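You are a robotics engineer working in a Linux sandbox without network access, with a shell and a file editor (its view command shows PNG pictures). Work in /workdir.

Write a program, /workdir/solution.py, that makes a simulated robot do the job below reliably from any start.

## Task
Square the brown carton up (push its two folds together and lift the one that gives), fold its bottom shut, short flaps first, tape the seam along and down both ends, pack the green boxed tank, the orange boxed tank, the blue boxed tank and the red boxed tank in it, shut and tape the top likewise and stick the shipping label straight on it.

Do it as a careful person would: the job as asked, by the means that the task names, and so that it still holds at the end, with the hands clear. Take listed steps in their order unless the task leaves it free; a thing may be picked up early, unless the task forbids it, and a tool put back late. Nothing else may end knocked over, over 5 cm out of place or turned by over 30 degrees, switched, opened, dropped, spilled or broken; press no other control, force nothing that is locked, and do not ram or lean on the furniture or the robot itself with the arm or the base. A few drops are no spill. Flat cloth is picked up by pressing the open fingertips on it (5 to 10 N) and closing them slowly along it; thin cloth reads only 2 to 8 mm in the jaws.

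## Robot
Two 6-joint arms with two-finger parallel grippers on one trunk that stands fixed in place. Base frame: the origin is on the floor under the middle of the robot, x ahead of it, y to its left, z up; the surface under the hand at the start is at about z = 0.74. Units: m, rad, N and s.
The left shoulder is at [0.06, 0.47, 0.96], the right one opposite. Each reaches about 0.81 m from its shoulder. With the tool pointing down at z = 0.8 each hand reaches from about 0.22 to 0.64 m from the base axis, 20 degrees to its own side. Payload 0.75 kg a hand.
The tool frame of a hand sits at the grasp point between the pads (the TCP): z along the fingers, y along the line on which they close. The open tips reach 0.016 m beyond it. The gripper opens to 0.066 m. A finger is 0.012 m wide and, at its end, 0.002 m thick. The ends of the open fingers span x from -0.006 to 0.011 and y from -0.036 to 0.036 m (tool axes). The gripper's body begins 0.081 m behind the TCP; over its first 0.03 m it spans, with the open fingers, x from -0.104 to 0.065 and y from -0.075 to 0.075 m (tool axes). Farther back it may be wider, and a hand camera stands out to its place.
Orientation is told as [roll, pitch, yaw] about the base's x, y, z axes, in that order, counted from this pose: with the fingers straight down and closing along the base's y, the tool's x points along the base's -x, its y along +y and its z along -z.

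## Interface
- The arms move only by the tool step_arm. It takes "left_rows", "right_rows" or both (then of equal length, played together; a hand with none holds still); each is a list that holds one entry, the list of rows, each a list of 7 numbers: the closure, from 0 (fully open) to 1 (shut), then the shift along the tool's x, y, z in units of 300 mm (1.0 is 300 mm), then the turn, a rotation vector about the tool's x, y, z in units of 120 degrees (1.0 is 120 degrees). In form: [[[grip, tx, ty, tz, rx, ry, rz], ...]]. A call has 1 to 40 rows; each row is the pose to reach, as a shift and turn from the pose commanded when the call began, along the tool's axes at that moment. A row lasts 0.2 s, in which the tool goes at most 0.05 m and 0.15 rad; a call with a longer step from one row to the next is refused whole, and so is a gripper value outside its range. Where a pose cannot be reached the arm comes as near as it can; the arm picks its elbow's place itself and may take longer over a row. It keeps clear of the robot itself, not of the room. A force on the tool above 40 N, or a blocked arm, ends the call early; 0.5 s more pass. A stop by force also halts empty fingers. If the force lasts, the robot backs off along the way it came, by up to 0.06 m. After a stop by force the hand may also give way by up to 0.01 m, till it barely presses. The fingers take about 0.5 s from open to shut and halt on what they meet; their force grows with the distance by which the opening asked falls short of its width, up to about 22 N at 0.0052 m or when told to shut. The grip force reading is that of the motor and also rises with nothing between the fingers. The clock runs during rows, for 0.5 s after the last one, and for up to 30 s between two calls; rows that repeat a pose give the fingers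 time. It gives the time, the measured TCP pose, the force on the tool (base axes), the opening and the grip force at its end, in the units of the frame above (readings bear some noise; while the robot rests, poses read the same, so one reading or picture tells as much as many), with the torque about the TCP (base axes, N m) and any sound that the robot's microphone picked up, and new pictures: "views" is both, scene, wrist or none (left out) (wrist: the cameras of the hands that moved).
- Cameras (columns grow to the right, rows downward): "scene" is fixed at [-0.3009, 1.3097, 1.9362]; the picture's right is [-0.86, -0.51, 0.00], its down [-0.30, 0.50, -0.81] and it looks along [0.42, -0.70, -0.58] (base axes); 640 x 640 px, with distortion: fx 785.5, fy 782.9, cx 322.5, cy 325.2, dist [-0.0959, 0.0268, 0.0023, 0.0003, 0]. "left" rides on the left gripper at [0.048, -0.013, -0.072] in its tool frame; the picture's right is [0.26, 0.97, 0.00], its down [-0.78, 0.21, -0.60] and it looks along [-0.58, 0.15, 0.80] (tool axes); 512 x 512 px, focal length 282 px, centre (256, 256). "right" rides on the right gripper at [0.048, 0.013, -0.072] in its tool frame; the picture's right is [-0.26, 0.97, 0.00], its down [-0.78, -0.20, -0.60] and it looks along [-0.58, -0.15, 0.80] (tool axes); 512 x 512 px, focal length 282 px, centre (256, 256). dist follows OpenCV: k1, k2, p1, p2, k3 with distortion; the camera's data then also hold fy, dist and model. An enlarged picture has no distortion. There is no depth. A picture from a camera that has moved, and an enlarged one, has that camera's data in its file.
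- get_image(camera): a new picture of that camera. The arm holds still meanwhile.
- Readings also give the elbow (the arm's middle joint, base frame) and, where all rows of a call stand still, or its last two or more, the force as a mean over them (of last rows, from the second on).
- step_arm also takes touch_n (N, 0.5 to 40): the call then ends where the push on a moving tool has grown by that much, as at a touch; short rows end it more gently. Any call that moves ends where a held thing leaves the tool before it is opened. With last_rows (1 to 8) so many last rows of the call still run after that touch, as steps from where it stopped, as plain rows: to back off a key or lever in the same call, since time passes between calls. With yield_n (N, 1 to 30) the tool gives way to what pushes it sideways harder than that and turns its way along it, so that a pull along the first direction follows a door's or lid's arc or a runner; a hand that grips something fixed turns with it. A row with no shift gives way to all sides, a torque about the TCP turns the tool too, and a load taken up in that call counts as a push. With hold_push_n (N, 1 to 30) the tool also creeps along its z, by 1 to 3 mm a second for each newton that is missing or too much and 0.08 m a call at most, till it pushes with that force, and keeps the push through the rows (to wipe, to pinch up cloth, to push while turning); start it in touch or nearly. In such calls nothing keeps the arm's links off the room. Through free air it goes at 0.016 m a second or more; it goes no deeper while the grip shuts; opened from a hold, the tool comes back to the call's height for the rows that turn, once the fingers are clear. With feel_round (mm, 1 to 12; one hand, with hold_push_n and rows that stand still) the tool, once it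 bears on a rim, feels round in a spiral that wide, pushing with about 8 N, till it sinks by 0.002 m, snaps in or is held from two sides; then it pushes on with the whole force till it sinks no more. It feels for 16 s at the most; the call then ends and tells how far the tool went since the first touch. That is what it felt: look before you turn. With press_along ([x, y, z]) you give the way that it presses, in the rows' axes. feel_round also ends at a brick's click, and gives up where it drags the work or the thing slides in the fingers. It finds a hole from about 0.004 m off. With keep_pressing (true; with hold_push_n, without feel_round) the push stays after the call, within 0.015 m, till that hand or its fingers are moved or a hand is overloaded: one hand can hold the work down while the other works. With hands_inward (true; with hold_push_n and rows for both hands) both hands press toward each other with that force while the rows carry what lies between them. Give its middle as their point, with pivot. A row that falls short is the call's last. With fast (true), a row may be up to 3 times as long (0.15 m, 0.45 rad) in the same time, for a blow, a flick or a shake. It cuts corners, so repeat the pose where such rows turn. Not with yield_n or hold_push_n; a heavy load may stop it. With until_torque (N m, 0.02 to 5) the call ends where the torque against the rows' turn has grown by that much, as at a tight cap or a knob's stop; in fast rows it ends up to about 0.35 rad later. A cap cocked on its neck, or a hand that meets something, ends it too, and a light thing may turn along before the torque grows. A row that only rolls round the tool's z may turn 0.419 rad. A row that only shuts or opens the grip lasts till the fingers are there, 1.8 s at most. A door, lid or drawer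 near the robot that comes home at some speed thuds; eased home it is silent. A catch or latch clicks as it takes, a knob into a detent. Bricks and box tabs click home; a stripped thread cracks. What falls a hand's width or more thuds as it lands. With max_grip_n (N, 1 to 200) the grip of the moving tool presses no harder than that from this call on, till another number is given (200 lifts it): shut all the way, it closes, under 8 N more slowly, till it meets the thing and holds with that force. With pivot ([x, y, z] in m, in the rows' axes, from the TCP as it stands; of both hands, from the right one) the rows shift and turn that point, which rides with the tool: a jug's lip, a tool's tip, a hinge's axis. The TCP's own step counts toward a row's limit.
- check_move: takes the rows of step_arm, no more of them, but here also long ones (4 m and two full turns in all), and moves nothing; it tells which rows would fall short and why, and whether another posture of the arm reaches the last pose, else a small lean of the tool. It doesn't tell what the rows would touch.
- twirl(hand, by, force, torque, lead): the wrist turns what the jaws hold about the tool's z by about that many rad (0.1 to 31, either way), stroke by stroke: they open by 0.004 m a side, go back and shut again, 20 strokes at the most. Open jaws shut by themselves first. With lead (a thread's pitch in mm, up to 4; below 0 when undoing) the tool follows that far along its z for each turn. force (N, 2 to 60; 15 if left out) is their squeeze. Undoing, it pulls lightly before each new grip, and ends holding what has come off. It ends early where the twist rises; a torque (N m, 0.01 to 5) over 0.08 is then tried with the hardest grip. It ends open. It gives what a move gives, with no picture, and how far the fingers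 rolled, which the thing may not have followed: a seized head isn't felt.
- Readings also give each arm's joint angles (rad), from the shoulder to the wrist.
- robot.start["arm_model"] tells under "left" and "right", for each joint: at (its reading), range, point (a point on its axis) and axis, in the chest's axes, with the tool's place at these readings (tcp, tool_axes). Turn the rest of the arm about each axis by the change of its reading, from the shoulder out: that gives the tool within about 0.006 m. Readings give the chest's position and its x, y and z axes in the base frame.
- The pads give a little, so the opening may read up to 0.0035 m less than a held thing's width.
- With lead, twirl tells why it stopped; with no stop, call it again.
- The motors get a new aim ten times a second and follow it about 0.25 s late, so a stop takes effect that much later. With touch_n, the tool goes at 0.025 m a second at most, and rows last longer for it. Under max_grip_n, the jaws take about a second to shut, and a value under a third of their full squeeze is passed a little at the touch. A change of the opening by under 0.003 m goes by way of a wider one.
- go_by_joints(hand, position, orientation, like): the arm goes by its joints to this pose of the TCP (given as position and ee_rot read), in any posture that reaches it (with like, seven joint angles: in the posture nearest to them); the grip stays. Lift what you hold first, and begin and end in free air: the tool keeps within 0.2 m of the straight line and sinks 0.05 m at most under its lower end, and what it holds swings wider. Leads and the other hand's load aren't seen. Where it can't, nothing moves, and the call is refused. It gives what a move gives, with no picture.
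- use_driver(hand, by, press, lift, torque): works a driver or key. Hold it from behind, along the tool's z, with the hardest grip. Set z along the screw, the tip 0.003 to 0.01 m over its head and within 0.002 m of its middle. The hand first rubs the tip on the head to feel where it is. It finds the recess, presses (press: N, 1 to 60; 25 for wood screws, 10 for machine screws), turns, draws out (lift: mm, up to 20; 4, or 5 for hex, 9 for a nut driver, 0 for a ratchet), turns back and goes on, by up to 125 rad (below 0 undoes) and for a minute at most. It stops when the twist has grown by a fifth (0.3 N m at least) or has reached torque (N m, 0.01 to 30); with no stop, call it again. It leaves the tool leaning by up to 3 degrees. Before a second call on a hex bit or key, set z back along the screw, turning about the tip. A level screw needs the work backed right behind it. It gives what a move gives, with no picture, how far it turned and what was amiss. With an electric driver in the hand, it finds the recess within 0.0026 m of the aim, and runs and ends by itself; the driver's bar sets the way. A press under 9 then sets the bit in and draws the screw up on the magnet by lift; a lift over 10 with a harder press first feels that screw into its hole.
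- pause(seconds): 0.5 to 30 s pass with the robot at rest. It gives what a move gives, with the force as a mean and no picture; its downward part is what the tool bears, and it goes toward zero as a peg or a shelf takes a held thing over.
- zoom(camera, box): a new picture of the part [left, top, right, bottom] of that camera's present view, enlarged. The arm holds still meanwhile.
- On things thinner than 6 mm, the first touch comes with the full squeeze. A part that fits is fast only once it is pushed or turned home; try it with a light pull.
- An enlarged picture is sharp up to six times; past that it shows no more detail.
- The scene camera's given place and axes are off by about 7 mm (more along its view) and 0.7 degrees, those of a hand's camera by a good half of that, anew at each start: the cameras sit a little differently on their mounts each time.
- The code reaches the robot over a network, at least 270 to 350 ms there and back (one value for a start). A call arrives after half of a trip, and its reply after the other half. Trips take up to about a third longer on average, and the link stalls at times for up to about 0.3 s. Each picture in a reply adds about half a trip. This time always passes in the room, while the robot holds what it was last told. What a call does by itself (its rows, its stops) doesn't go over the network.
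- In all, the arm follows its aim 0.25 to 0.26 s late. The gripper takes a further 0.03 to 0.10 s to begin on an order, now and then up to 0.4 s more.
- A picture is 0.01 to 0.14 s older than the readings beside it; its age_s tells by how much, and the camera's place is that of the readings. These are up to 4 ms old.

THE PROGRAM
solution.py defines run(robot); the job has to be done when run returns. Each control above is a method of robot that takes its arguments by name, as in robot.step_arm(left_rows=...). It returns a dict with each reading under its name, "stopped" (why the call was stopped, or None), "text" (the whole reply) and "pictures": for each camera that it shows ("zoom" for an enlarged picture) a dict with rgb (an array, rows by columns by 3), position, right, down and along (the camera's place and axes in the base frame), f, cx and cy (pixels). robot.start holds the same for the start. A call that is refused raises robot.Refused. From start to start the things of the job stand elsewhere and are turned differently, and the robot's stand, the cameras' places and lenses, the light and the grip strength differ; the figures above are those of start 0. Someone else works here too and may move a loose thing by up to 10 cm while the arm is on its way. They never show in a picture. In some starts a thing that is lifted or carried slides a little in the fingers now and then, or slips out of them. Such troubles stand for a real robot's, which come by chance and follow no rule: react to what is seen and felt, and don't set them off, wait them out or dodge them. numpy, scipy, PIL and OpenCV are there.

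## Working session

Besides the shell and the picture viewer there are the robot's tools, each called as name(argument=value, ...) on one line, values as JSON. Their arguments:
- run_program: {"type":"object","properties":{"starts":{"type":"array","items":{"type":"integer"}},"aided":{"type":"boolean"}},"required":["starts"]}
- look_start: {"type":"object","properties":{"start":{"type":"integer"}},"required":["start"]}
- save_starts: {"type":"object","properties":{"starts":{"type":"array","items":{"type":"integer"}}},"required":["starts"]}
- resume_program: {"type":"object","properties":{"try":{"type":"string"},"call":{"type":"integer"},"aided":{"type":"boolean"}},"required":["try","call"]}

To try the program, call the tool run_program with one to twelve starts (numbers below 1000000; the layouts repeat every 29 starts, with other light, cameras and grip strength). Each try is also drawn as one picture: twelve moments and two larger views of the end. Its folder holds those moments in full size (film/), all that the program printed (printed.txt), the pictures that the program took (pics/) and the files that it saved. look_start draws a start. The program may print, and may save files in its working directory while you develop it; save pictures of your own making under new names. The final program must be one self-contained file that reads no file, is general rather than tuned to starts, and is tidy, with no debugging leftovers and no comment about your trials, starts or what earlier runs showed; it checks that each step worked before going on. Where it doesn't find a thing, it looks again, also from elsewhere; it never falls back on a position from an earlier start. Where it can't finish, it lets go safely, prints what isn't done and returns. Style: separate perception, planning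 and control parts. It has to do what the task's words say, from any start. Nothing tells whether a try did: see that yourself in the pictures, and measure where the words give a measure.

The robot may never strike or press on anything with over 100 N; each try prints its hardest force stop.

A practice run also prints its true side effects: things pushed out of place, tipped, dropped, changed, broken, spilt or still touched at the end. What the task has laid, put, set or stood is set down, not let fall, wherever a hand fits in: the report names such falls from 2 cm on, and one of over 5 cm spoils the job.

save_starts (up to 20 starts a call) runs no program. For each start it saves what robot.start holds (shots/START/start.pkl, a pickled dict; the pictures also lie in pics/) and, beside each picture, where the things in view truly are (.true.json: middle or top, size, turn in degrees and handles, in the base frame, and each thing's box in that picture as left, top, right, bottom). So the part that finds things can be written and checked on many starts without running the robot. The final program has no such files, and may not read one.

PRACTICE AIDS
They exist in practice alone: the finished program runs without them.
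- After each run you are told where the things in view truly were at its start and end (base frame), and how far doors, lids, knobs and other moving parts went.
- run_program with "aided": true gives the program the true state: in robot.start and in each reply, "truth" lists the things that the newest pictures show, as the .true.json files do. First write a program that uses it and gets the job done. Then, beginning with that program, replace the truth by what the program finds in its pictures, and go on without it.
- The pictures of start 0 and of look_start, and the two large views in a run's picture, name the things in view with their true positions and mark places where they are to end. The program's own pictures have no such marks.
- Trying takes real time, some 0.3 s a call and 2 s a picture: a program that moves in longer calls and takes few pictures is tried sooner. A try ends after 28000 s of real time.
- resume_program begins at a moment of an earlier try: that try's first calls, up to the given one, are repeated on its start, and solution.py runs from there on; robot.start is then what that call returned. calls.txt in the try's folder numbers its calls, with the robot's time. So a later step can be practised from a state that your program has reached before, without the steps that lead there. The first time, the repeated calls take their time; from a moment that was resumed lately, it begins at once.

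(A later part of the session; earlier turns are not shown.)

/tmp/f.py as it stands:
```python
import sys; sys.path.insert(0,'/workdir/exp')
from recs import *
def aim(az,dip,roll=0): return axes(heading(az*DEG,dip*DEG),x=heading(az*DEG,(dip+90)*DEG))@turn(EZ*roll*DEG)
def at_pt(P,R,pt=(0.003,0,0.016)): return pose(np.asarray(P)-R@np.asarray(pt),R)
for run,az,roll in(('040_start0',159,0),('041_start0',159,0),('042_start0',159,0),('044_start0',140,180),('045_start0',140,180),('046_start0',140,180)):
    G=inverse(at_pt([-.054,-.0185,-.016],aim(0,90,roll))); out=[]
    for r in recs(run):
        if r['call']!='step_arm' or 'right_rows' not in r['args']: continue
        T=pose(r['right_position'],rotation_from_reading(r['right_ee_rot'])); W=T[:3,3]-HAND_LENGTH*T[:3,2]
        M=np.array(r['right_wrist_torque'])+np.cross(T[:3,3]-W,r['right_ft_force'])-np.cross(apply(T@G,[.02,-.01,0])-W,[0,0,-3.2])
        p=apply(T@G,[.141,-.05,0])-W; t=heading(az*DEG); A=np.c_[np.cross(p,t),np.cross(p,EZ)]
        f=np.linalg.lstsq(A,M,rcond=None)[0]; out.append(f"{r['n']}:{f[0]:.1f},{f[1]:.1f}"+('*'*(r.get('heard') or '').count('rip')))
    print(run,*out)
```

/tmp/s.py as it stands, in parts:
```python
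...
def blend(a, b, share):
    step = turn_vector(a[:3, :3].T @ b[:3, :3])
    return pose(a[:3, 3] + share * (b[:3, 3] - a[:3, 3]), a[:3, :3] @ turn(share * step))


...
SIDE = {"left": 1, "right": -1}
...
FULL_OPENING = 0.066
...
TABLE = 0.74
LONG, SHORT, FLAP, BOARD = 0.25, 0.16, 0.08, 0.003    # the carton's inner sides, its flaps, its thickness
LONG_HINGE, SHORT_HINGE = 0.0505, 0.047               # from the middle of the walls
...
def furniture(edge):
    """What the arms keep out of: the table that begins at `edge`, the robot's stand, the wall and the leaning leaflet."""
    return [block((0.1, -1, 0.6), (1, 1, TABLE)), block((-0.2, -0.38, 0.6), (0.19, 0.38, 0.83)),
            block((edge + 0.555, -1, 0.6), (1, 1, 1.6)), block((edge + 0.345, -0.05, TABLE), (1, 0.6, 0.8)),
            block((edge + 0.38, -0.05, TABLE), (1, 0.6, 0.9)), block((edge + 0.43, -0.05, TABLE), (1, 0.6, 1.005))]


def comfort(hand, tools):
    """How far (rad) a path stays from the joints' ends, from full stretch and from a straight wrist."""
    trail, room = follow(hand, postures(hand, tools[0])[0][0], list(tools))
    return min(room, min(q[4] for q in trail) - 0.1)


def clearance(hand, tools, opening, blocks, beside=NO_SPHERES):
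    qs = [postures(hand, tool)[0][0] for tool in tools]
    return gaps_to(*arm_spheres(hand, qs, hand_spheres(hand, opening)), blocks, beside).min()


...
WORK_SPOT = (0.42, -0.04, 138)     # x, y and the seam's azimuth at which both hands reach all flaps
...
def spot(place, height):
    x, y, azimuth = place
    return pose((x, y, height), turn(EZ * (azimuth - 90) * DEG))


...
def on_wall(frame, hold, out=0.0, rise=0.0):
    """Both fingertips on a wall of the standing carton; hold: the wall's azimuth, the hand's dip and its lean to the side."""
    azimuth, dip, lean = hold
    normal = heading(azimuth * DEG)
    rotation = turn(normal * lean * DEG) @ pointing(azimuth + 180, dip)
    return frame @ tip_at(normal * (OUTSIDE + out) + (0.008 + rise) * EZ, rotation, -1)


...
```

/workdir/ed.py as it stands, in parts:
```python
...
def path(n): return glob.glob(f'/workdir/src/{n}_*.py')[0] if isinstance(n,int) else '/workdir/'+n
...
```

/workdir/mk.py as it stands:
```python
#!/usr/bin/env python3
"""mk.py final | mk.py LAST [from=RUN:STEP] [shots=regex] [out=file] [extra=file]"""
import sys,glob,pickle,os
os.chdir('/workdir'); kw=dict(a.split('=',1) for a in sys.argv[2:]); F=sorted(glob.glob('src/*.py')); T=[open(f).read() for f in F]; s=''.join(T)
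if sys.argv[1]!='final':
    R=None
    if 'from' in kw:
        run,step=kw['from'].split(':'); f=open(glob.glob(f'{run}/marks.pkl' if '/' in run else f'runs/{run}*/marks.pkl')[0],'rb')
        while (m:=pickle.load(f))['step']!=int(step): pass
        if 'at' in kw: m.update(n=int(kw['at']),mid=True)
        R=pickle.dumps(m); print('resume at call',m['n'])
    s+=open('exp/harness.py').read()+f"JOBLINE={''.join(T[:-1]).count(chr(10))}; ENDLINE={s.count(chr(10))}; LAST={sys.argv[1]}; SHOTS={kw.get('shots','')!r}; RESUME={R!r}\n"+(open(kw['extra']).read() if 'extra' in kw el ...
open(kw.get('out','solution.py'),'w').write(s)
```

```bash
cd /workdir && cat v.py; ls exp; cat exp/harness*.py 2>/dev/null | head -120
```

```text
#!/usr/bin/env python3
"""v.py log RUN | calls RUN [regex] [cols] | seen RUN [regex] | fits RUN regex [size] | pics RUN regex [size] | shots RUN [regex] [size]; regex also 'a-b' for call numbers"""
import sys,os; sys.path.insert(0,'/workdir/exp')
from recs import *
os.chdir('/workdir')
def load(d,name):
    out=[]
    if os.path.exists(f'{d}/{name}.pkl'):
        f=open(f'{d}/{name}.pkl','rb')
        while f.peek(1): out.append(pickle.load(f))
    return out
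def mm(v): return ','.join(str(int(round(x*1000))) for x in np.ravel(v))
def dg(v): return ','.join(str(int(round(x/DEG))) for x in np.ravel(v))
def pic(m):
    a=FakeArm(m['h']); a.reading,a.width=m['reading'],m['width']; vars(a).update(m['cal']); p=Picture(dict(m,rgb=cv2.imdecode(m['png'],1)),a,m['beside']); p.meta=m; return p
def named(T,n): return next((t for t in T or [] if t['name']==n),None)
def carton(T):
    c=named(T,'brown carton'); W=[t for t in T or [] if t['name'].endswith('wall')]
    if not c or not W: return None
    th=180-W[0]['now'] if 'back' in W[0]['name'] else W[0]['now']; ax=np.array(W[0].get('axis',EZ),float); L,R,B=[named(T,f'brown carton {w} wall') for w in('left','right','back')]
    mid=(np.array(L['centre'])+R['centre'])/2 if L and R else (np.array(B['centre'])+c['centre'])/2 if B else np.array(c['centre'])
    az=np.arctan2(*np.subtract(L['centre'],R['centre'])[1::-1])/DEG if L and R else c['yaw']
    return mid,170+wrap(az-170,180),th,np.arccos(min(1,abs(unit(ax)[2])))/DEG
def flaps(T,e): return ','.join(f"{t['now']:.0f}" if (t:=named(T,f'brown carton {w} {e} flap')) else '_' for w in('left','right','front','back'))
def tool(r,h): return forward(h,joints_from_reading(h,r[h+'_joint angles'])+r['zero'][h])
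def pick(rx,x):
    if re.fullmatch(r'[\d,-]+',rx): return any(int(p.split('-')[0])<=x['n']<=int(p.split('-')[-1]) for p in rx.split(','))
    return re.match(rx,x['who'])
if __name__=='__main__':
  cmd,run,*A=sys.argv[1:]; rx=A[0] if A else ''; ims=[]
  for d in sorted(glob.glob(f"runs/{run.replace(':','_start')}"+'*'*(':' not in run))):
    tag=d.split('start')[-1]; label=lambda im,t:cv2.putText(np.ascontiguousarray(im),f'{tag}:{t}',(4,im.shape[0]//18),0,im.shape[0]/520,(255,255,0),2)
    if cmd=='log': print(tag,*[l.strip().replace('STEP ','S').replace(' call ','@') for l in open(d+'/log.txt')],sep=' | ')
    if cmd=='calls':
        cols=A[1] if len(A)>1 else 'ct'; R=[r for r in load(d,'rec') if 'left_width' in r and pick(rx,r)]
        for r,nx in zip(R,R[1:]+[{}]):
            if nx.get('who')==r['who'] and 'a' not in cols and not r['stopped'] and not r.get('heard'): continue
            T=r.get('truth'); c=carton(T); o=[r['n'],r['who'].split(':')[-1]]; C=r['carton'] if r['carton'] is not None else np.eye(4)
            if 'c' in cols and c: o+=[f'C{mm(c[0])} az{c[1]:.0f} th{c[2]:.1f} t{c[3]:.0f}']
            if 'b' in cols: o+=[flaps(T,'bottom')]
            if 'u' in cols: o+=[flaps(T,'top')]
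            for h in HANDS:
                if 't' in cols or h[0] in cols: o+=[h[0].upper()+mm(apply(inverse(C)@tool(r,h),TIP))]+[f"w{r[h+'_width']*1000:.1f}"]*('w' in cols)+['F'+mm(np.array(r[h+'_ft_force'])@C[:3,:3]/1000)]*('f' in cols)
            if 'g' in cols and r.get('grip') is not None: o+=['G'+mm(apply(inverse(C)@tool(r,'right')@inverse(r['grip']),ROLLER)-OUTSIDE*EZ),f"w{r['right_width']*1000:.1f}",'F'+mm(np.array(r['right_ft_force'])@C[:3,:3]/1000)]
            print(*o,(r['stopped'] or '')[:50],r.get('heard') or '')
    if cmd in('seen','fits'):
        M={m['n']:m for m in load(d,'meta')}
        for s in load(d,'seen'):
            s['n']=s['ns'][-1] if s['ns'] else 0
            if not(pick(rx,s) or re.match(rx,s['name'])) or not s['ns']: continue
            T=[t for n in s['ns'] for t in M[n]['truth'] or []]; F=s['frame']; c=carton(T); t=None
            if s['name']=='carton_parts': tr=c and f'{mm(c[0])} az{c[1]:.0f} th{c[2]:.0f} b{flaps(T,"bottom")} u{flaps(T,"top")}'
            else:
                t=min([t for t in T if t['name']==dict(lyi='brown carton',tan='boxed tank',gun='red tape gun',lab='shipping label').get(s['name'][:3])],key=lambda t:np.linalg.norm(t['centre']-F[:3,3]),default=None); tr=t and f"d{mm(F[:3,3]-t['centre'])} {wrap(yaw_of(F)/DEG-t['yaw'],90):.0f}"
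            print(tag,s['n'],s['name'][:5],f"{s['support']:.2f}/{s['count']}",mm(F[:3,3]),dg(yaw_of(F)+np.pi/2*(t is None)),dg(s['form']),'| true',tr)
            if cmd=='fits': ims+=[label(draw(pic(M[n]),s['parts'],F),n) for n in s['ns']]
    if cmd=='pics': ims+=[label(cv2.imdecode(m['png'],1),m['n']) for m in load(d,'meta') if pick(rx,m)]
    if cmd=='shots': ims+=[label(m['rgb'],m['n']) for m in load(d,'cams') if pick(rx,m)]
  if ims: size=int(A[1]) if len(A)>1 else 300; sheet(ims,int(A[2]) if len(A)>2 else min(len(ims),1300//size),size); print(len(ims),'pictures')
calib.py
ctl0.py
dev.py
dyn.py
fitcal.py
fitdyn.py
fitk.py
fitkin.py
fitsync.py
g1.py
gun1.py
gun2.py
gun3.py
harness.py
kin.py
lab1.py
lab2.py
pop1.py
pop2.py
pop3.py
recs.py
s1.py
s2.py
s3.py
shape.py
sq1.py
sq2.py
sq3.py
sq4.py
sq5.py
sq6.py
sq7.py
sq8.py
stand.py
survey.py
t1.py
tape.py
v1.py
v2.py
v3.py
w1.py
x1.py

# ---------------- development harness ----------------
import pickle,time,traceback,sys
np.set_printoptions(precision=4,suppress=True,linewidth=200)
LOG=open('log.txt','w'); META=open('meta.pkl','wb'); MARKS=open('marks.pkl','wb'); SEEN=open('seen.pkl','wb'); CAMS=open('cams.pkl','wb')
def log(*a): print(re.sub(' +',' ',' '.join(map(str,a))).replace('[ ','['),file=LOG,flush=True)
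def mm(v): return np.round(np.asarray(v)*1000).astype(int)
def caller():
    f=sys._getframe(1)
    while f and not(JOBLINE<f.f_lineno<ENDLINE and f.f_code.co_name not in('travel','look','park','roll','press','<listcomp>')): f=f.f_back
    return f'{f.f_code.co_name}:{f.f_lineno-JOBLINE}' if f else '?'
class Rec:
    def __init__(s,robot,n=0): s._r=robot; s.start=robot.start; s.Refused=robot.Refused; s.n=n; s.f=open('rec.pkl','wb'); s.bench=None; s.last=robot.start; s.busy=False
    def __getattr__(s,name):
        def call(**k):
            s.n+=1; r=s.last=getattr(s._r,name)(**k); who=caller()
            d={a:b for a,b in r.items() if a!='pictures'}; d.update(n=s.n,call=name,args=k,wall=time.time(),who=who,zero={h:a.zero for h,a in s.bench.rig.arms.items()},carton=s.bench.places.get('carton'))
            pickle.dump(d,s.f); s.f.flush()
            if name=='step_arm' and SHOTS and re.match(SHOTS,who) and 'LOCAL' not in globals():
                im=s.zoom(camera='scene',box=[235,225,475,465])['pictures']['zoom']['rgb']; pickle.dump(dict(n=s.n-1,who=who,rgb=cv2.resize(im,(400,400),interpolation=cv2.INTER_AREA)),CAMS); CAMS.flush()
            return r
        return call
_picture=Rig.picture
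def picture(s,h):
    p=_picture(s,h); a=s[h]; p.n=s.robot.n
    pickle.dump(dict(n=p.n,who=caller(),h=h,reading=a.reading,width=a.width,beside=p.beside,truth=s.robot.last.get('truth'),f=p.focal,cx=p.centre[0]+.5,cy=p.centre[1]+.5,png=cv2.imencode('.png',p.raw)[1],cal=dict(zero=a.zero,mount=a.mount,gain=a.gain)),META); META.flush(); return p
Rig.picture=picture
_locate=locate
def locate(model,near,pictures,*a,**k):
    s=_locate(model,near,pictures,*a,**k)
    pickle.dump(dict(who=caller(),ns=[p.n for p in pictures],name=model.__qualname__.split('.')[0],parts=model(s.form),near=near,frame=s.frame,form=s.form,support=s.support,count=s.count,args={a:b for a,b in k.items() if a!='context'}),SEEN); SEEN.flush(); return s
def run(robot):
    st=pickle.loads(RESUME) if RESUME else None
    rec=Rec(robot,st['n'] if st else 0); bench=rec.bench=Bench(rec); first=0
    if st:
        first=st['step']; vars(bench).update(st['bench'])
        for h,a in bench.rig.arms.items():
            vars(a).update(st['arms'][h])
            if st.get('mid'): a.read(robot.start); a.aim=a.q; a.unsure=True; a.command=forward(h,a.reading)
    for k in range(first,LAST+2):
        m=dict(n=rec.n,step=k,bench={a:b for a,b in vars(bench).items() if a!='rig'},arms={h:vars(a) for h,a in bench.rig.arms.items()})
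        if 'LOCAL' in globals(): m['sim']=robot.save()
        pickle.dump(m,MARKS); MARKS.flush(); log('STEP',k,'call',rec.n)
        if k>LAST or k>=len(STEPS): break
        try: STEPS[k][1](bench)
        except Exception as e:
            tb=e.__traceback__
            while tb.tb_next: tb=tb.tb_next
            V=tb.tb_frame.f_locals
            if 'after' in V: log('q',(V['q']/DEG).round(),(V['after']/DEG).round(),mm(V['spare']))
            log('FAIL',rec.n,repr(e)[:200],*[f'{f.name}:{f.lineno-JOBLINE*(f.lineno>JOBLINE)}' for f in traceback.extract_tb(e.__traceback__)[1:]]); break
```

```bash
cd /workdir && ./mk.py 8 out=/tmp/s.py; (./loc.py 0 > /tmp/l0.txt 2>&1 & ./loc.py 8 > /tmp/l8.txt 2>&1; wait); cat /tmp/l0.txt; echo ======; cat /tmp/l8.txt
```

```text
STEP 0 call 0 0s | seen 9s [440 70] 0 [2] | STEP 1 call 4 9s | seen 15s [442 69] 0 [2] | seen 52s [441 54] 0 [22] | seen 87s [379 -68] 73 [4 0 0 0 0 0 0 0 0] | STEP 2 call 40 87s | seen 110s [380 -71] 73 [-1 0 89 0 91 0 0 1 0] | seen 134s [419 -40] 138 [0 0 89 0 91 0 0 1 0] | STEP 3 call 79 187s | seen 196s [416 -48] 138 [-2 70 90 70 92 0 0 1 0] | STEP 4 call 146 321s | seen 329s [423 -53] 138 [2 90 90 90 90 0 0 0 0] | seen 348s [404 -49] 169 [-1 90 90 90 90 0 0 0 0] | q [-30. 34. 97. -104. 71. -171.] [-30. 33. 97. -103. 70. -177.] 163 | FAIL 164 Trouble("the left hand can't reach where it has to go") turn_over:365 move:1149 rows_for:43 rows_for:1049 365s
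TIGHT ?r.far=10 181r.q6=7 177r.q6=5
CONTACTS left.finger0~table@27.7-59.4 left.finger1~table@27.7-27.7 right.finger1~table@28.7-33.2 feeder~gun.roller@28.8-313.1 carton.front-bottom~right.cam@145.2-153.5 carton~gun.roller@231.8-290.7 carton~gun.roll@293.3-296.7
MOVED carton 316 gun 12
sim 365s wall 42s
======
STEP 0 call 0 0s | seen 9s [447 10] 3 [2] | STEP 1 call 4 9s | seen 30s [451 4] 0 [2] | seen 65s [451 -11] 0 [22] | seen 101s [441 -66] 73 [4 0 0 0 0 0 0 0 0] | STEP 2 call 45 101s | seen 124s [441 -67] 73 [0 0 89 0 91 0 0 0 0] | q [-24. 66. 30. -61. 108. 60.] [-24. 70. 27. -64. 101. 59.] 6 | FAIL 53 Trouble("the left hand can't reach where it has to go") shut_bottom:342 bring_carton:197 shift_carton:181 travel:35 travel:1136 move:1149 rows_for:43 rows_for:1049 124s
TIGHT
CONTACTS left.finger1~table@41.5-41.6 left.finger0~table@41.5-72.8 right.finger1~table@42.5-45.4 left.finger0~tank.green@70.4-72.8
MOVED carton 161 green 13
sim 124s wall 13s
```

```bash
cd /workdir && cat exp/recs.py | head -40; cat > /tmp/a.py <<'E'
import sys; sys.path.insert(0,'/workdir/exp')
from recs import *
import recs
B=furniture(.335)
def table(start,end):
    for az in (0,90):
        for hand,side in SIDE.items():
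            R=[]
            for dip in (8,20,32,44,56):
                for lean in range(-80,81,20):
                    hold=(az+90-90*side,dip,lean)
                    tools=[on_wall(blend(start,end,s),hold,o) for s,o in ((0,.02),(0,0),(.5,0),(1,0),(1,.02))]
                    R.append((round(comfort(hand,tools),2),round(10*clearance(hand,tools,FULL_OPENING,B),2),dip,lean))
            R.sort(key=lambda r:-min(r[:2])); print(az,hand,R[:4])
z=TABLE+LONG_HINGE+FLAP
for a,b in (((.441,-.067,73),WORK_SPOT),((.441,-.067,73),(.43,-.05,105)),((.43,-.05,105),WORK_SPOT),((.38,-.07,73),WORK_SPOT)):
    print(a,b); table(spot(a,z),spot(b,z))
E
python3 /tmp/a.py | sed 's/np.float64//g'
```

```text
import pickle,numpy as np
for _f in sorted(__import__('glob').glob('/workdir/src/*.py'),key=lambda p:p.replace('_','0')): exec(compile(open(_f).read(),_f,'exec'))
np.set_printoptions(precision=4,suppress=True,linewidth=200)
def recs(run):
    f=open(f'/workdir/runs/{run}/rec.pkl','rb'); out=[]
    while True:
        try:
            x=pickle.load(f); out+=x if isinstance(x,list) else [x]
        except EOFError: return out
def with_commands(run):
    cmd={h:None for h in HANDS}
    for r in recs(run):
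        a=r.get('args',{}); moved=[]
        if 'cmd' in r and 'tag' in r:
            if r.get('stopped'): return
            if r['tag'] in('move','joints'): r['n']=0; yield r,r['cmd'],list(HANDS)
            continue
        if r.get('call')=='go_by_joints':
            cmd[a['hand']]=pose(a['position'],rotation_from_reading(a['orientation'])); moved=[a['hand']]
        elif r.get('call')=='step_arm':
            for h in HANDS:
                if h+'_rows' in a:
                    row=np.array(a[h+'_rows'][0][-1]); moved.append(h)
                    if cmd[h] is not None: cmd[h]=cmd[h]@pose(row[1:4]*.3,turn(row[4:]*120*DEG))
                    if r.get('stopped') or 'hold_push_n' in a: cmd[h]=None
            if 'back' in r['text']: cmd={h:None for h in HANDS}
        yield r,dict(cmd),moved
def cams(run):
    f=open(f'/workdir/runs/{run}/cams.pkl','rb'); out=[]
    while True:
        try: out.append(pickle.load(f))
        except EOFError: return out
def hit(c,u,v,n,d):
    r=c['cam'][:3,:3]@[(u-c['cx'])/c['f'],(v-c['cy'])/c['f'],1]; o=c['cam'][:3,3]
    return o+r*(d-o@n)/(r@n)
import glob,json
def metas(run):
    f=open(f'/workdir/runs/{run}/meta.pkl','rb'); out=[]
    files=sorted((p for p in glob.glob(f'/workdir/runs/{run}/pics/*.png') if '/000_' not in p and p.endswith(('left.png','right.png'))),key=lambda p:int(p.split('/')[-1].split('_')[0]))
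    while True:
(0.441, -0.067, 73) (0.42, -0.04, 138)
0 left [((-1.76), (0.73), 56, -80), ((-1.81), (0.95), 56, -60), ((-1.96), (0.96), 56, -40), ((-2.18), (0.7), 44, -80)]
0 right [((0.37), (0.49), 32, 20), ((0.36), (0.86), 56, 20), ((0.3), (0.66), 44, 20), ((0.27), (0.37), 20, 20)]
90 left [((0.23), (0.84), 56, 0), ((0.08), (0.68), 56, -20), ((-0.01), (0.49), 32, 40), ((-0.02), (0.9), 56, 20)]
90 right [((0.19), (1.19), 44, 20), ((0.08), (1.21), 56, 20), ((-0.0), (0.39), 32, 80), ((-0.08), (0.57), 20, 80)]
(0.441, -0.067, 73) (0.43, -0.05, 105)
0 left [((-1.76), (0.73), 56, -80), ((-1.81), (0.95), 56, -60), ((-1.96), (0.96), 56, -40), ((-2.18), (0.74), 44, -80)]
0 right [((0.61), (0.86), 56, 0), ((0.57), (0.63), 44, 0), ((0.5), (0.41), 32, 0), ((0.38), (0.55), 44, 20)]
90 left [((0.44), (1.33), 56, 0), ((0.41), (1.23), 32, 0), ((0.36), (1.31), 44, 0), ((0.34), (1.0), 20, 0)]
90 right [((0.59), (1.23), 32, 0), ((0.5), (1.31), 44, 0), ((0.5), (1.33), 56, 0), ((0.49), (1.19), 44, -20)]
(0.43, -0.05, 105) (0.42, -0.04, 138)
0 left [((-0.36), (0.97), 56, -60), ((-0.56), (1.05), 56, -40), ((-0.67), (0.92), 44, -60), ((-0.79), (0.7), 44, -80)]
0 right [((0.55), (0.63), 56, 40), ((0.6), (0.46), 44, 40), ((0.41), (0.59), 56, -80), ((0.41), (0.81), 56, -60)]
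90 left [((0.5), (0.71), 44, 60), ((0.42), (0.91), 56, 60), ((0.41), (0.93), 56, 40), ((0.39), (0.44), 32, 80)]
90 right [((0.36), (1.21), 56, 20), ((0.35), (0.73), 56, 80), ((0.31), (0.7), 44, 80), ((0.19), (1.19), 44, 20)]
(0.38, -0.07, 73) (0.42, -0.04, 138)
0 left [((-1.28), (0.73), 56, -80), ((-1.34), (0.96), 56, -60), ((-1.51), (0.98), 56, -40), ((-1.71), (0.7), 44, -80)]
0 right [((0.41), (0.69), 56, 20), ((0.3), (0.49), 44, 20), ((0.41), (0.27), 32, 20), ((0.25), (0.22), 32, 40)]
90 left [((0.24), (0.84), 56, 0), ((0.21), (0.7), 44, 40), ((0.15), (0.9), 56, 20), ((0.13), (0.49), 32, 40)]
90 right [((0.07), (0.79), 44, 20), ((-0.04), (0.85), 56, 20), ((-0.08), (0.19), 20, 80), ((-0.09), (0.33), 32, 60)]
```

```bash
cd /workdir && for f in t1 v1 v2 v3 w1; do echo "## $f"; cat exp/$f.py | cut -c1-260 | head -45; done
```

```text
## t1
def run(robot):
    g=begin(robot)
    def L(y,z,dip=72): return at_pt([.44,y,z],aim(-90,dip,180),[0.008,0,0.016])
    g.jump('left',L(.2,.9))
    for a in ((.2,.82),(.2,.827),(.12,.835,62),(.15,.86,62),(.15,.84,62)):
        g.move({'left':L(*a)},speed=.05); say(g,'left'); log(g['left'].q-g['left'].aim,g['left'].side,g['left'].q)
    for d in (73,60,50,40): log(d,postures('right',at_pt([.44,-.13,.89],aim(90,d,0))))
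## v1
OVER=140
def run(robot):
    g=begin(robot)
    c=tr(g,'brown carton'); M=pose([*c['centre'][:2],0],turn(EZ*(c['yaw']+90)*DEG)); u=M[:3,1]
    def pts(tag=''):
        c=tr(g,'brown carton') or {}
        log(g.robot.n,g.robot.time,tag,'th',wall_angle(g),*[f"{mm(apply(g[h].tool,[.003,0,.016]))} F{g[h].force.round()}" for h in HANDS],c.get('centre'),c.get('yaw'),c.get('tilt'))
    def L(y,z,dip=72): return M@at_pt([0,y,z],aim(-90,dip,180),[0.008,0,0.016])
    def Rr(y,z,beta=3,s=0): return M@at_pt([0,y,z],aim(90,70+beta,0),[-0.002-s*np.sin(20*DEG),0,0.016-s*np.cos(20*DEG)])
    g.jump('left',L(0.133,0.80)); g.jump('right',Rr(-0.295,0.80))
    g.move({'left':L(0.133,0.75),'right':Rr(-0.295,0.752)})
    g.move({'left':L(0.133,0.739),'right':Rr(-0.295,0.7435)},speed=0.02)
    yl=apply(inverse(M)@g['left'].tool,[0.008,0,0.016])[1]
    g.move({'right':Rr(yl-0.408,0.745)},speed=0.03); pts('in')
    g.move({h:g[h].goal for h in HANDS},push={'left':-u*18,'right':u*20}); pts('push')
    yl=apply(inverse(M)@g['left'].tool,[0.008,0,0.016])[1]; yb=yl-0.25
    def arc(a,beta=3,s=0.002,out=0,dy=0):
        n=np.array([-np.cos(beta*DEG),np.sin(beta*DEG)]); off=0.003*max(abs(np.sin(beta*DEG)),np.sin((a-beta)*DEG))
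        return Rr(*(np.array([yb+dy,0.743])+(0.16+out)*np.array([-np.cos(a*DEG),np.sin(a*DEG)])+off*n),beta,s)
    last=2
    for th,f in ((10,20),(18,8),(30,3),(55,0)):
        path=[arc(a,s=0.003) for a in np.linspace(last,th,4)[1:]]; last=th
        g.move({'right':path,'left':[g['left'].goal]*3},speed=0.05,push={'right':f*u,'left':-0.9*f*u})
    pts(55)
    g.move({'right':[arc(65,s=.010),arc(75,s=.018)],'left':[L(yl,.742),L(yl-.001,.748,70)]},speed=0.05); pts(75)
    g.move({'right':[arc(81,30,.018,.002),arc(88,58,.018,.003)],'left':[L(yl,.758,64),L(yl+.002,.765,58)]},speed=0.05,spin=.4); pts(88)
    g.move({'right':arc(89,58,.018,-.005)},speed=0.02); pts('press'); shot(g); mark(g,'press',dict(M=M,yb=yb))
    g.move({'left':[L(yl+.03,.78,58),L(yl+.13,.92,58)]}); pts('left off')
    g.robot.pause(seconds=10); pts('held')
    dy=lambda a:np.interp(a,[112,OVER],[0,-.08])
    g.move({'right':[arc(a,58,.018,-.005,dy(a)) for a in np.linspace(95,OVER,10)]},speed=0.05); pts('over'); shot(g); mark(g,'over',dict(M=M,yb=yb))
    g.move({'right':[arc(a,58,.018,np.interp(a,[60,110],[.002,-.003]),-.08) for a in np.linspace(OVER,65,12)]},speed=0.06); pts('back')
    g.move({'right':shifted(g['right'].goal,[0,-.03,.05])}); pts('rest'); g.robot.pause(seconds=5); pts('rest'); shot(g); mark(g,'rest',dict(M=M))
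## v2
OVER=140
def run(robot):
    g=begin(robot)
    c=tr(g,'brown carton'); M=pose([*c['centre'][:2],0],turn(EZ*(c['yaw']+90)*DEG)); u=M[:3,1]
    def pts(tag=''):
        c=tr(g,'brown carton') or {}
        log(g.robot.n,g.robot.time,tag,'th',wall_angle(g),*[f"{mm(apply(g[h].tool,[.003,0,.016]))} F{g[h].force.round()}" for h in HANDS],c.get('centre'),c.get('yaw'),c.get('tilt'))
    def L(y,z,dip=72): return M@at_pt([0,y,z],aim(-90,dip,180),[0.008,0,0.016])
    def Rr(y,z,beta=3,s=0): return M@at_pt([0,y,z],aim(90,70+beta,0),[-0.002-s*np.sin(20*DEG),0,0.016-s*np.cos(20*DEG)])
    W=0.066
    g.jump('left',L(0.133,0.80)); g.jump('right',Rr(-0.295,0.80))
    g.move({'left':L(0.133,0.75),'right':Rr(-0.295,0.752)},opening={'right':W})
    g.move({'left':L(0.133,0.739),'right':Rr(-0.295,0.7435)},speed=0.02)
    yl=apply(inverse(M)@g['left'].tool,[0.008,0,0.016])[1]
    g.move({'right':Rr(yl-0.408,0.745)},speed=0.03); pts('in')
    g.move({h:g[h].goal for h in HANDS},push={'left':-u*8,'right':u*9})
    g.move({h:g[h].goal for h in HANDS},push={'left':-u*14,'right':u*16}); pts('push')
    yl=apply(inverse(M)@g['left'].tool,[0.008,0,0.016])[1]; yb=yl-0.25
    def arc(a,beta=3,s=0.002,dy=0):
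        return Rr(yb+dy-0.16*np.cos(a*DEG)-0.003*np.sin(a*DEG),0.743+0.16*np.sin(a*DEG),beta,s)
    last=2
    for th,f in ((10,16),(18,8),(30,3),(70,1)):
        path=[arc(a,s=0.003+a*.00007) for a in np.linspace(last,th,4)[1:]]; last=th
        g.move({'right':path,'left':[g['left'].goal]*3},speed=0.05,push={'right':f*u,'left':-0.9*f*u})
    pts(70); mark(g,'th70',dict(M=M,yb=yb))
    g.move({'right':[arc(72,s=.012),arc(74,s=.02,dy=-.04),arc(74,s=.02,dy=-.13)],'left':[L(yl,.746),L(yl-.04,.748),L(yl-.13,.75,56)]},speed=0.06); pts(74)
    g.move({'right':[arc(85,-9,.02,-.15),arc(96,-12,.02,-.15)],'left':[L(yl-.15,.752,50),L(yl-.15,.753,48)]},speed=0.05,spin=.4); pts(96)
    C=np.array([0,yb-.15-.003,.906])
    def tips(a,b,a_=96,dip=58):
        o=C+0.16*np.array([0,-np.cos(a_*DEG),np.sin(a_*DEG)-1]); a,b=np.array([0,*a]),np.array([0,*b])
        y=b-a; y[0]=-np.sqrt((W+.002)**2-y@y); y=unit(y); z=heading(np.pi/2,dip*DEG); z=unit(z-y*(y@z))
        y*=-np.sign(aim(90,dip,0)[0,1])
        return M@at_pt(o+(a+b)/2,axes(z,y=y))
    side,out,over,top=(-.006,-.018),(-.015,-.0),(.0,.016),(.018,-.002)
    g.move({'right':[tips(side,side),tips(side,out),tips(side,over),tips(side,(.02,.01)),tips(side,top)]},speed=0.03,spin=.4); pts('press'); shot(g); mark(g,'press',dict(M=M,yb=yb))
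    g.move({'left':[L(yl-.12,.78,50),L(yl-.07,.84,55),L(yl,.90,60),L(yl+.08,.92,60)],'right':[tips(out,top),tips(over,top),tips((.02,.01),top),tips(top,top)]},spin=.4); pts('left off')
    g.move({'right':[tips(top,top,a) for a in np.linspace(100,OVER,10)]},speed=0.06); pts('over'); shot(g); mark(g,'over',dict(M=M,yb=yb))
    g.move({'right':[tips(top,top,a) for a in np.linspace(OVER,90,10)]},speed=0.06); pts('back')
    g.move({'right':shifted(g['right'].goal,[0,0,.012])},speed=0.01);g.move({'right':shifted(g['right'].goal,[0,-.03,.05])}); pts('rest'); g.robot.pause(seconds=5); pts('rest');g.robot.pause(seconds=15); pts('rest'); shot(g); mark(g,'rest',dict(M=M))
## v3
OVER=140
def run(robot):
    g=begin(robot)
    c=tr(g,'brown carton'); M=pose([*c['centre'][:2],0],turn(EZ*(c['yaw']+90)*DEG)); u=M[:3,1]
    def pts(tag=''):
        c=tr(g,'brown carton') or {}
        log(g.robot.n,g.robot.time,tag,'th',wall_angle(g),*[f"{mm(apply(g[h].tool,[.003,0,.016]))} F{g[h].force.round()}" for h in HANDS],c.get('centre'),c.get('yaw'),c.get('tilt'))
    def L(y,z,dip=72): return M@at_pt([0,y,z],aim(-90,dip,180),[0.008,0,0.016])
    def Rr(y,z,beta=3,s=0): return M@at_pt([0,y,z],aim(90,70+beta,0),[-0.002-s*np.sin(20*DEG),0,0.016-s*np.cos(20*DEG)])
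    W=0.066
    th0=25.4; yb=-0.125
    Cw=apply(M,[-.05,yb-.16*np.cos(th0*DEG),.743+.16*np.sin(th0*DEG)])
    def zoom_on(h,P,half=45):
        d=apply(inverse(g[h].tool@CAMERA_MOUNT[h]),P); c=np.clip(256+282*d[:2]/d[2],half,512-half).astype(int).tolist(); look(g,h,[c[0]-half,c[1]-half,c[0]+half,c[1]+half])
    g.jump('right',view_pose('right',Cw,90,80,.14,90),like=g['right'].aim); zoom_on('right',Cw)
    g.jump('right',view_pose('right',Cw,60,35,.15,90),like=g['right'].aim); zoom_on('right',Cw)
    Aw=apply(M,[-.05,.125,.743])
    g.jump('left',view_pose('left',Aw,-90,75,.17,-90),like=g['left'].aim); zoom_on('left',Aw)
    g.move({'left':shifted(g['left'].goal,[0,0,.1])}); g.jump('left',L(0.15,0.90))
    def arc(a,beta=3,s=0.002,dy=0):
        return Rr(yb+dy-0.163*np.cos(a*DEG)-0.003*np.sin(a*DEG),0.743+0.161*np.sin(a*DEG),beta,s)
    g.move({'right':[shifted(arc(th0,s=.009,dy=-.025),[0,0,.04]),arc(th0,s=.009,dy=-.025)]})
    g.move({'left':L(0.135,0.755)}); g.move({'left':L(0.135,0.740)},speed=0.02)
    yl=apply(inverse(M)@g['left'].tool,[0.008,0,0.016])[1]; yb=yl-0.253
    g.move({'right':arc(th0,s=.009)},speed=.03); pts('in')
    g.move({'right':[arc(a,s=.009) for a in np.linspace(th0,70,8)]},speed=0.05,push={'right':3*u}); g['right'].push=0*u
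    pts(70); mark(g,'th70',dict(M=M,yb=yb))
    g.move({'right':[arc(72,s=.015),arc(74,s=.02,dy=-.01),arc(74,s=.02,dy=-.03)],'left':[L(yl,.746),L(yl-.01,.748),L(yl-.03,.75,56)]},speed=0.06); pts(74)
    g.move({'right':[arc(85,-9,.02,-.04),arc(96,-12,.02,-.04)],'left':[L(yl-.04,.752,50),L(yl-.04,.753,48)]},speed=0.05,spin=.4); pts(96)
    C=np.array([0,yb-.04-.003,.906])
    def tips(a,b,a_=96,dip=58):
        o=C+0.16*np.array([0,-np.cos(a_*DEG),np.sin(a_*DEG)-1]); a,b=np.array([0,*a]),np.array([0,*b])
        y=b-a; y[0]=-np.sqrt((W+.002)**2-y@y); y=unit(y); z=heading(np.pi/2,dip*DEG); z=unit(z-y*(y@z))
        y*=-np.sign(aim(90,dip,0)[0,1])
        return M@at_pt(o+(a+b)/2,axes(z,y=y))
    side,out,over,top=(-.006,-.018),(-.015,-.0),(.0,.016),(.018,-.002)
    g.move({'right':[tips(side,side),tips(side,out),tips(side,over),tips(side,(.02,.01)),tips(side,top)]},speed=0.03,spin=.4); g.move({'right':g['right'].goal},push={'right':-10*EZ}); pts('press'); mark(g,'press',dict(M=M,yb=yb))
    g.move({'left':[L(yl-.01,.77,50),L(yl+.04,.84,55),L(yl+.1,.90,60),L(yl+.17,.92,60)],'right':[tips(out,top),tips(over,top),tips((.02,.01),top),tips(top,top)]},spin=.4); pts('left off')
    g.move({'right':[tips(top,top,a) for a in np.linspace(100,110,3)]},speed=0.06); pts(110)
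    g.move({'right':[tips(top,top,a) for a in np.linspace(112,OVER,10)]},speed=0.06,push={'right':0*u}); pts('over'); shot(g); mark(g,'over',dict(M=M,yb=yb))
    g.move({'right':[tips(top,top,a) for a in np.linspace(OVER,90,10)]},speed=0.06); pts('back')
    g.move({'right':shifted(g['right'].goal,[0,0,.012])},speed=0.01);g.move({'right':shifted(g['right'].goal,[0,-.03,.05])}); pts('rest'); g.robot.pause(seconds=5); pts('rest');g.robot.pause(seconds=15); pts('rest'); shot(g); mark(g,'rest',dict(M=M))
## w1
def run(robot):
    g=begin(robot)
    c=tr(g,'brown carton'); M=pose([*c['centre'][:2],0],turn(EZ*(c['yaw']+90)*DEG)); u=M[:3,1]
    R={'left':aim(-90,72,180),'right':aim(90,73,0)}; pt={'left':[0.008,0,0.016],'right':[-0.002,0,0.016]}
    def T(h,y,z): return M@at_pt([0,y,z],R[h],pt[h])
    def pts(tag=''):
        log(g.robot.n,g.robot.time,tag,'th',wall_angle(g),*[f"{mm(apply(g[h].tool,pt[h]))} F{g[h].force.round()}" for h in HANDS],(tr(g,'brown carton') or {}).get('centre'))
    g.jump('left',T('left',0.133,0.80)); g.jump('right',T('right',-0.295,0.80))
    g.move({'left':T('left',0.133,0.75),'right':T('right',-0.295,0.752)})
    g.move({'left':T('left',0.133,0.739),'right':T('right',-0.295,0.7435)},speed=0.02); pts('down')
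    yl=apply(inverse(M)@g['left'].tool,pt['left'])[1]
    g.move({'right':T('right',yl-0.408,0.745)},speed=0.03); pts('in')
    g.move({h:g[h].goal for h in HANDS},push={'left':-u*18,'right':u*20}); pts('push')
    yl=apply(inverse(M)@g['left'].tool,pt['left'])[1]; yb=yl-0.25
    def arc(a): return T('right',yb-0.16*np.cos(a*DEG)-0.003*np.sin(a*DEG),0.743+0.16*np.sin(a*DEG)-0.003-0.012*(a/90)**2)
    last=2
    for th,f in ((10,20),(18,8),(30,3),(45,1),(72,0)):
        path=[arc(a) for a in np.linspace(last,th,4)[1:]]; last=th
        g.move({'right':path,'left':[g['left'].goal]*3},speed=0.04,push={'right':f*u,'left':-0.9*f*u}); pts(th)
    g.move({'right':[arc(a) for a in(60,50,40)]+[shifted(arc(a),[0,-.004,-.004]) for a in (30,20,12)]},speed=0.08); pts('eased')
    # pin
    def pin(dx,z): return M@at_pt([-0.120+dx,yb+0.10,z],aim(0,58,0))
    g.move({'left':shifted(g['left'].goal,[0,0.003,0.12])})
    g.jump('left',pin(-0.03,0.87),like=g['left'].aim); g.move({'left':[pin(-0.025,0.77),pin(0,0.752)]},speed=0.1); g.move({'left':pin(0,0.742)},speed=0.02); pts('pinned'); shot(g)
    mark(g,'pinned',dict(M=M,yb=yb))
    def wall(a,r=0.14):
        d=np.array([0,-np.cos(a*DEG),np.sin(a*DEG)]); n=np.array([0,-np.sin(a*DEG),-np.cos(a*DEG)])
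        return M@at_pt(np.array([-0.02,yb,0.743])+r*d+0.003*n,aim(90,np.interp(a,[10,45,90,150],[45,10,25,70])))
    g.move({'right':[shifted(wall(12),[0,-0.03,0.0])]},speed=0.08)
    last=12
    for th,hold,back in((90,0,30),(90,20,30),(110,0,40),(125,0,55),(140,0,65)):
        g.move({'right':[wall(a) for a in np.linspace(last,th,9)]},speed=0.1); pts(th)
        if hold: g.robot.pause(seconds=hold)
        if th==140: shot(g)
        g.move({'right':[wall(a) for a in np.linspace(th,back,9)]},speed=0.1); pts('back'); last=back
        g.robot.pause(seconds=2); pts('rest'); mark(g,f'over{th}',dict(M=M,yb=yb))
    shot(g)
```

```bash
cd /workdir && grep -n -i "def .*\(turn\|flip\|over\|roll\)" exp/*.py old/* | cut -c1-160
```

```text
exp/ctl0.py:67:def tipped(tip,R): return pose(np.asarray(tip)-R@[0.003,0,0.016],R)
exp/ctl0.py:68:def aim(az,dip,roll=0): return axes(heading(az*DEG,dip*DEG),x=heading(az*DEG,(dip+90)*DEG))@turn(EZ*roll*DEG)
exp/ctl0.py:77:    def true(s,h): return forward(h,s.q[h]+OFF[h])
exp/ctl0.py:78:    def tip(s,h): return apply(s.true(h),[0.003,0,0.016])
exp/ctl0.py:83:    def jump(s,h,T,flip=0):
exp/ctl0.py:107:def at_pt(P,R,pt): return pose(np.asarray(P)-R@np.asarray(pt),R)
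exp/dev.py:9:def aim(az,dip,roll=0): return axes(heading(az*DEG,dip*DEG),x=heading(az*DEG,(dip+90)*DEG))@turn(EZ*roll*DEG)
exp/dev.py:10:def at_pt(P,R,pt=(0.003,0,0.016)): return pose(np.asarray(P)-R@np.asarray(pt),R)
exp/dev.py:11:def mm(v,n=0): return np.round(np.asarray(v)*1000,n) if n else np.round(np.asarray(v)*1000).astype(int)
exp/dev.py:70:def ring(c,r,zs): return [c+[r*np.cos(a),r*np.sin(a),z] for a in np.arange(0,6.28,0.3) for z in zs]
exp/dev.py:90:def parked(h,wrist): return np.r_[(-10 if h=='left' else 10)*DEG,-25*DEG,105*DEG,wrist]
exp/dev.py:99:def carton_block(N,top): return ROOM+[block((-.085,-.13,.74),(.085,.13,top),pose([*N[:2,3],0],N[:3,:3]))]
exp/fitcal.py:57:        def res(x): return np.r_[((proj(C0@pose(x[:3],turn(x[3:])),P)[0]-tgt)*n).sum(1),x[:3]/0.03,x[3:]/0.1]
exp/gun2.py:8:    def st(tag): log(g.robot.n,tag,'roller',mm(apply(g[h].tool@G,ROLLER)),'F',g[h].force.round(),'Fl',g['left'].force.round(),g[h].width,gun_line(
exp/gun2.py:16:    def P(x,z,psi): R=gun_rot(180,psi); return pose(np.array([x,0,z])-R@ROLLER,R)@iG
exp/gun3.py:3:    def st(tag): log(g.robot.n,tag,'roller',mm(apply(g[h].tool@G,ROLLER)),'F',g[h].force.round(),'Fl',g['left'].force.round(),g[h].width,gun_line(
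exp/gun3.py:4:    def P(x,z,psi): R=turn(EX*-3.5*DEG)@gun_rot(180,psi); return pose(np.array([x,0.095,z])-R@ROLLER,R)@iG
exp/harness.py:7:def mm(v): return np.round(np.asarray(v)*1000).astype(int)
exp/kin.py:3:def aim(az,dip,roll=0): return axes(heading(az*DEG,dip*DEG),x=heading(az*DEG,(dip+90)*DEG))@turn(EZ*roll*DEG)
exp/kin.py:4:def at_pt(P,R,pt=(0.003,0,0.016)): return pose(np.asarray(P)-R@np.asarray(pt),R)
exp/kin.py:5:def show(h,P,az,dip,roll):
exp/lab2.py:5:def pinch(F,P,pitch): return F@pose(P,turn(EY*pitch*DEG))@at_pt([0,0,0],aim(-35,0,-90))
exp/lab2.py:6:def sides(N,y,z,out,dips,roll,a=0): return {h:N@at_pt([s*(.083+out+.005*np.sin(dip*DEG)),y,z],turn(EX*a*DEG)@aim(90+90*s,dip,180-roll)) for (h,s),
exp/lab2.py:7:def turn_over(g,N):
exp/pop1.py:6:    def T(h,y,z,dip): return M@at_pt([0,y,z],aim(-90*S[h],dip,roll[h]),corner(h))
exp/pop1.py:7:    def at(h): return apply(inverse(M)@g[h].tool,corner(h))
exp/recs.py:45:def rgb(m): return cv2.imread(m['file'])[:,:,::-1].copy()
exp/recs.py:66:def true(p,name): return [t for t in p.meta['truth'] if t['name']==name]
exp/sq2.py:7:    def T(h,d=0,z=0): return at_pt(P[h]+[0,sg[h]*d,z],R[h],pt[h])
exp/sq3.py:7:    def T(h,d=0,z=0): return at_pt(P[h]+[0,sg[h]*d,z],R[h],pt[h])
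exp/sq4.py:8:    def T(h,d=0,z=0): return at_pt(P[h]+[0,sg[h]*d,z],R[h],pt[h])
exp/sq5.py:11:        def T(h,d=0,z=0): return M@at_pt(P[h]+[0,sg[h]*d,z],R[h],pt[h])
exp/sq6.py:6:    def T(h,y,z): return M@at_pt([X,y,z],R[h],pt[h])
exp/sq8.py:6:    def M(): c=C[0]; return pose([*c['centre'][:2],0],turn(EZ*(c['yaw']+90)*DEG))
exp/sq8.py:7:    def P(a,r,x=0): return np.array([x,-0.125-r*np.cos(a*DEG)-0.003*np.sin(a*DEG),0.743+r*np.sin(a*DEG)-0.003*np.cos(a*DEG)])
exp/sq8.py:8:    def T(a,r=0.15): return M()@at_pt(P(a,r),R,pt)
exp/sq8.py:9:    def L(a,r,dip): return M()@at_pt([0,0.125-r*np.cos(a*DEG)+0.003*np.sin(a*DEG),0.743+r*np.sin(a*DEG)+0.003*np.cos(a*DEG)],aim(-90,dip,180),[0.00
exp/sq8.py:17:    def U(a,dz=0): return M()@at_pt([x,-0.128-0.16*np.cos(a*DEG),0.746+0.16*np.sin(a*DEG)-0.016+dz],V,[0.003,0.033*s,0.016])
exp/stand.py:29:def stand_up(g,M,over=130):
exp/stand.py:31:    def lying(th): d,ga=diagonal(th); return np.array([0,.130-d/2*np.cos(ga*DEG),.742+d/2*np.sin(ga*DEG)])
exp/stand.py:32:    def both(th,tilt,dips,gaps,mid,back=0): return {h:M@cradle(h,th,tilt,dips[i],gaps[i],mid,back) for i,h in enumerate(HANDS)}
exp/stand.py:43:    def rolled(a,z,th):
exp/stand.py:50:def frame(g): c=tr(g,'brown carton'); return pose([*c['centre'][:2],0],turn(EZ*(c['yaw']+90)*DEG))
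exp/stand.py:55:def zipped(steps): return {h:[s[h] for s in steps] for h in steps[0]}
exp/stand.py:57:def O(w): return {h:w for h in HANDS}
exp/stand.py:58:def spot(x,y,az): return pose([x,y,0],turn(EZ*(az-90)*DEG))
exp/stand.py:62:def sides(N,z,out): return {h:N@at_pt([s*(.083+out),0,z],aim(90+90*s,20,180),[.008,0,.016]) for h,s in SIDE.items()}
exp/stand.py:63:def squeeze(N,f): return {h:-f*s*N[:3,0] for h,s in SIDE.items()}
exp/stand.py:72:    def near(a,r,lift=0): return N@at_pt([0,.125-r*np.sin(a*DEG)+(.006+lift)*np.cos(a*DEG),r*np.cos(a*DEG)+(.006+lift)*np.sin(a*DEG)],aim(-90,48
exp/t1.py:3:    def L(y,z,dip=72): return at_pt([.44,y,z],aim(-90,dip,180),[0.008,0,0.016])
exp/tape.py:1:def sides(N,z,out): return {h:N@at_pt([s*(.083+out),0,z],aim(90+90*s,58,0),[-.002,0,.016]) for h,s in SIDE.items()}
exp/tape.py:19:def gun_at(N,y,z,psi,x=0): R=gun_rot(90,psi); return N@pose(np.array([x,y,z])-R@ROLLER,R)@GRIP
exp/tape.py:20:def hold(N,x,y,z,dip=60,az=-90): return N@at_pt([x,y,z],aim(az,dip),[.008,0,.016])
exp/tape.py:22:def flip(g,h):
exp/tape.py:41:def roller_true(g):
exp/tape.py:46:def roll_to(g,N,pts_,**k):
exp/v1.py:8:    def L(y,z,dip=72): return M@at_pt([0,y,z],aim(-90,dip,180),[0.008,0,0.016])
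exp/v1.py:9:    def Rr(y,z,beta=3,s=0): return M@at_pt([0,y,z],aim(90,70+beta,0),[-0.002-s*np.sin(20*DEG),0,0.016-s*np.cos(20*DEG)])
exp/v2.py:8:    def L(y,z,dip=72): return M@at_pt([0,y,z],aim(-90,dip,180),[0.008,0,0.016])
exp/v2.py:9:    def Rr(y,z,beta=3,s=0): return M@at_pt([0,y,z],aim(90,70+beta,0),[-0.002-s*np.sin(20*DEG),0,0.016-s*np.cos(20*DEG)])
exp/v3.py:8:    def L(y,z,dip=72): return M@at_pt([0,y,z],aim(-90,dip,180),[0.008,0,0.016])
exp/v3.py:9:    def Rr(y,z,beta=3,s=0): return M@at_pt([0,y,z],aim(90,70+beta,0),[-0.002-s*np.sin(20*DEG),0,0.016-s*np.cos(20*DEG)])
exp/w1.py:5:    def T(h,y,z): return M@at_pt([0,y,z],R[h],pt[h])
exp/w1.py:15:    def arc(a): return T('right',yb-0.16*np.cos(a*DEG)-0.003*np.sin(a*DEG),0.743+0.16*np.sin(a*DEG)-0.003-0.012*(a/90)**2)
exp/w1.py:22:    def pin(dx,z): return M@at_pt([-0.120+dx,yb+0.10,z],aim(0,58,0))grep: old/src: Is a directory
```

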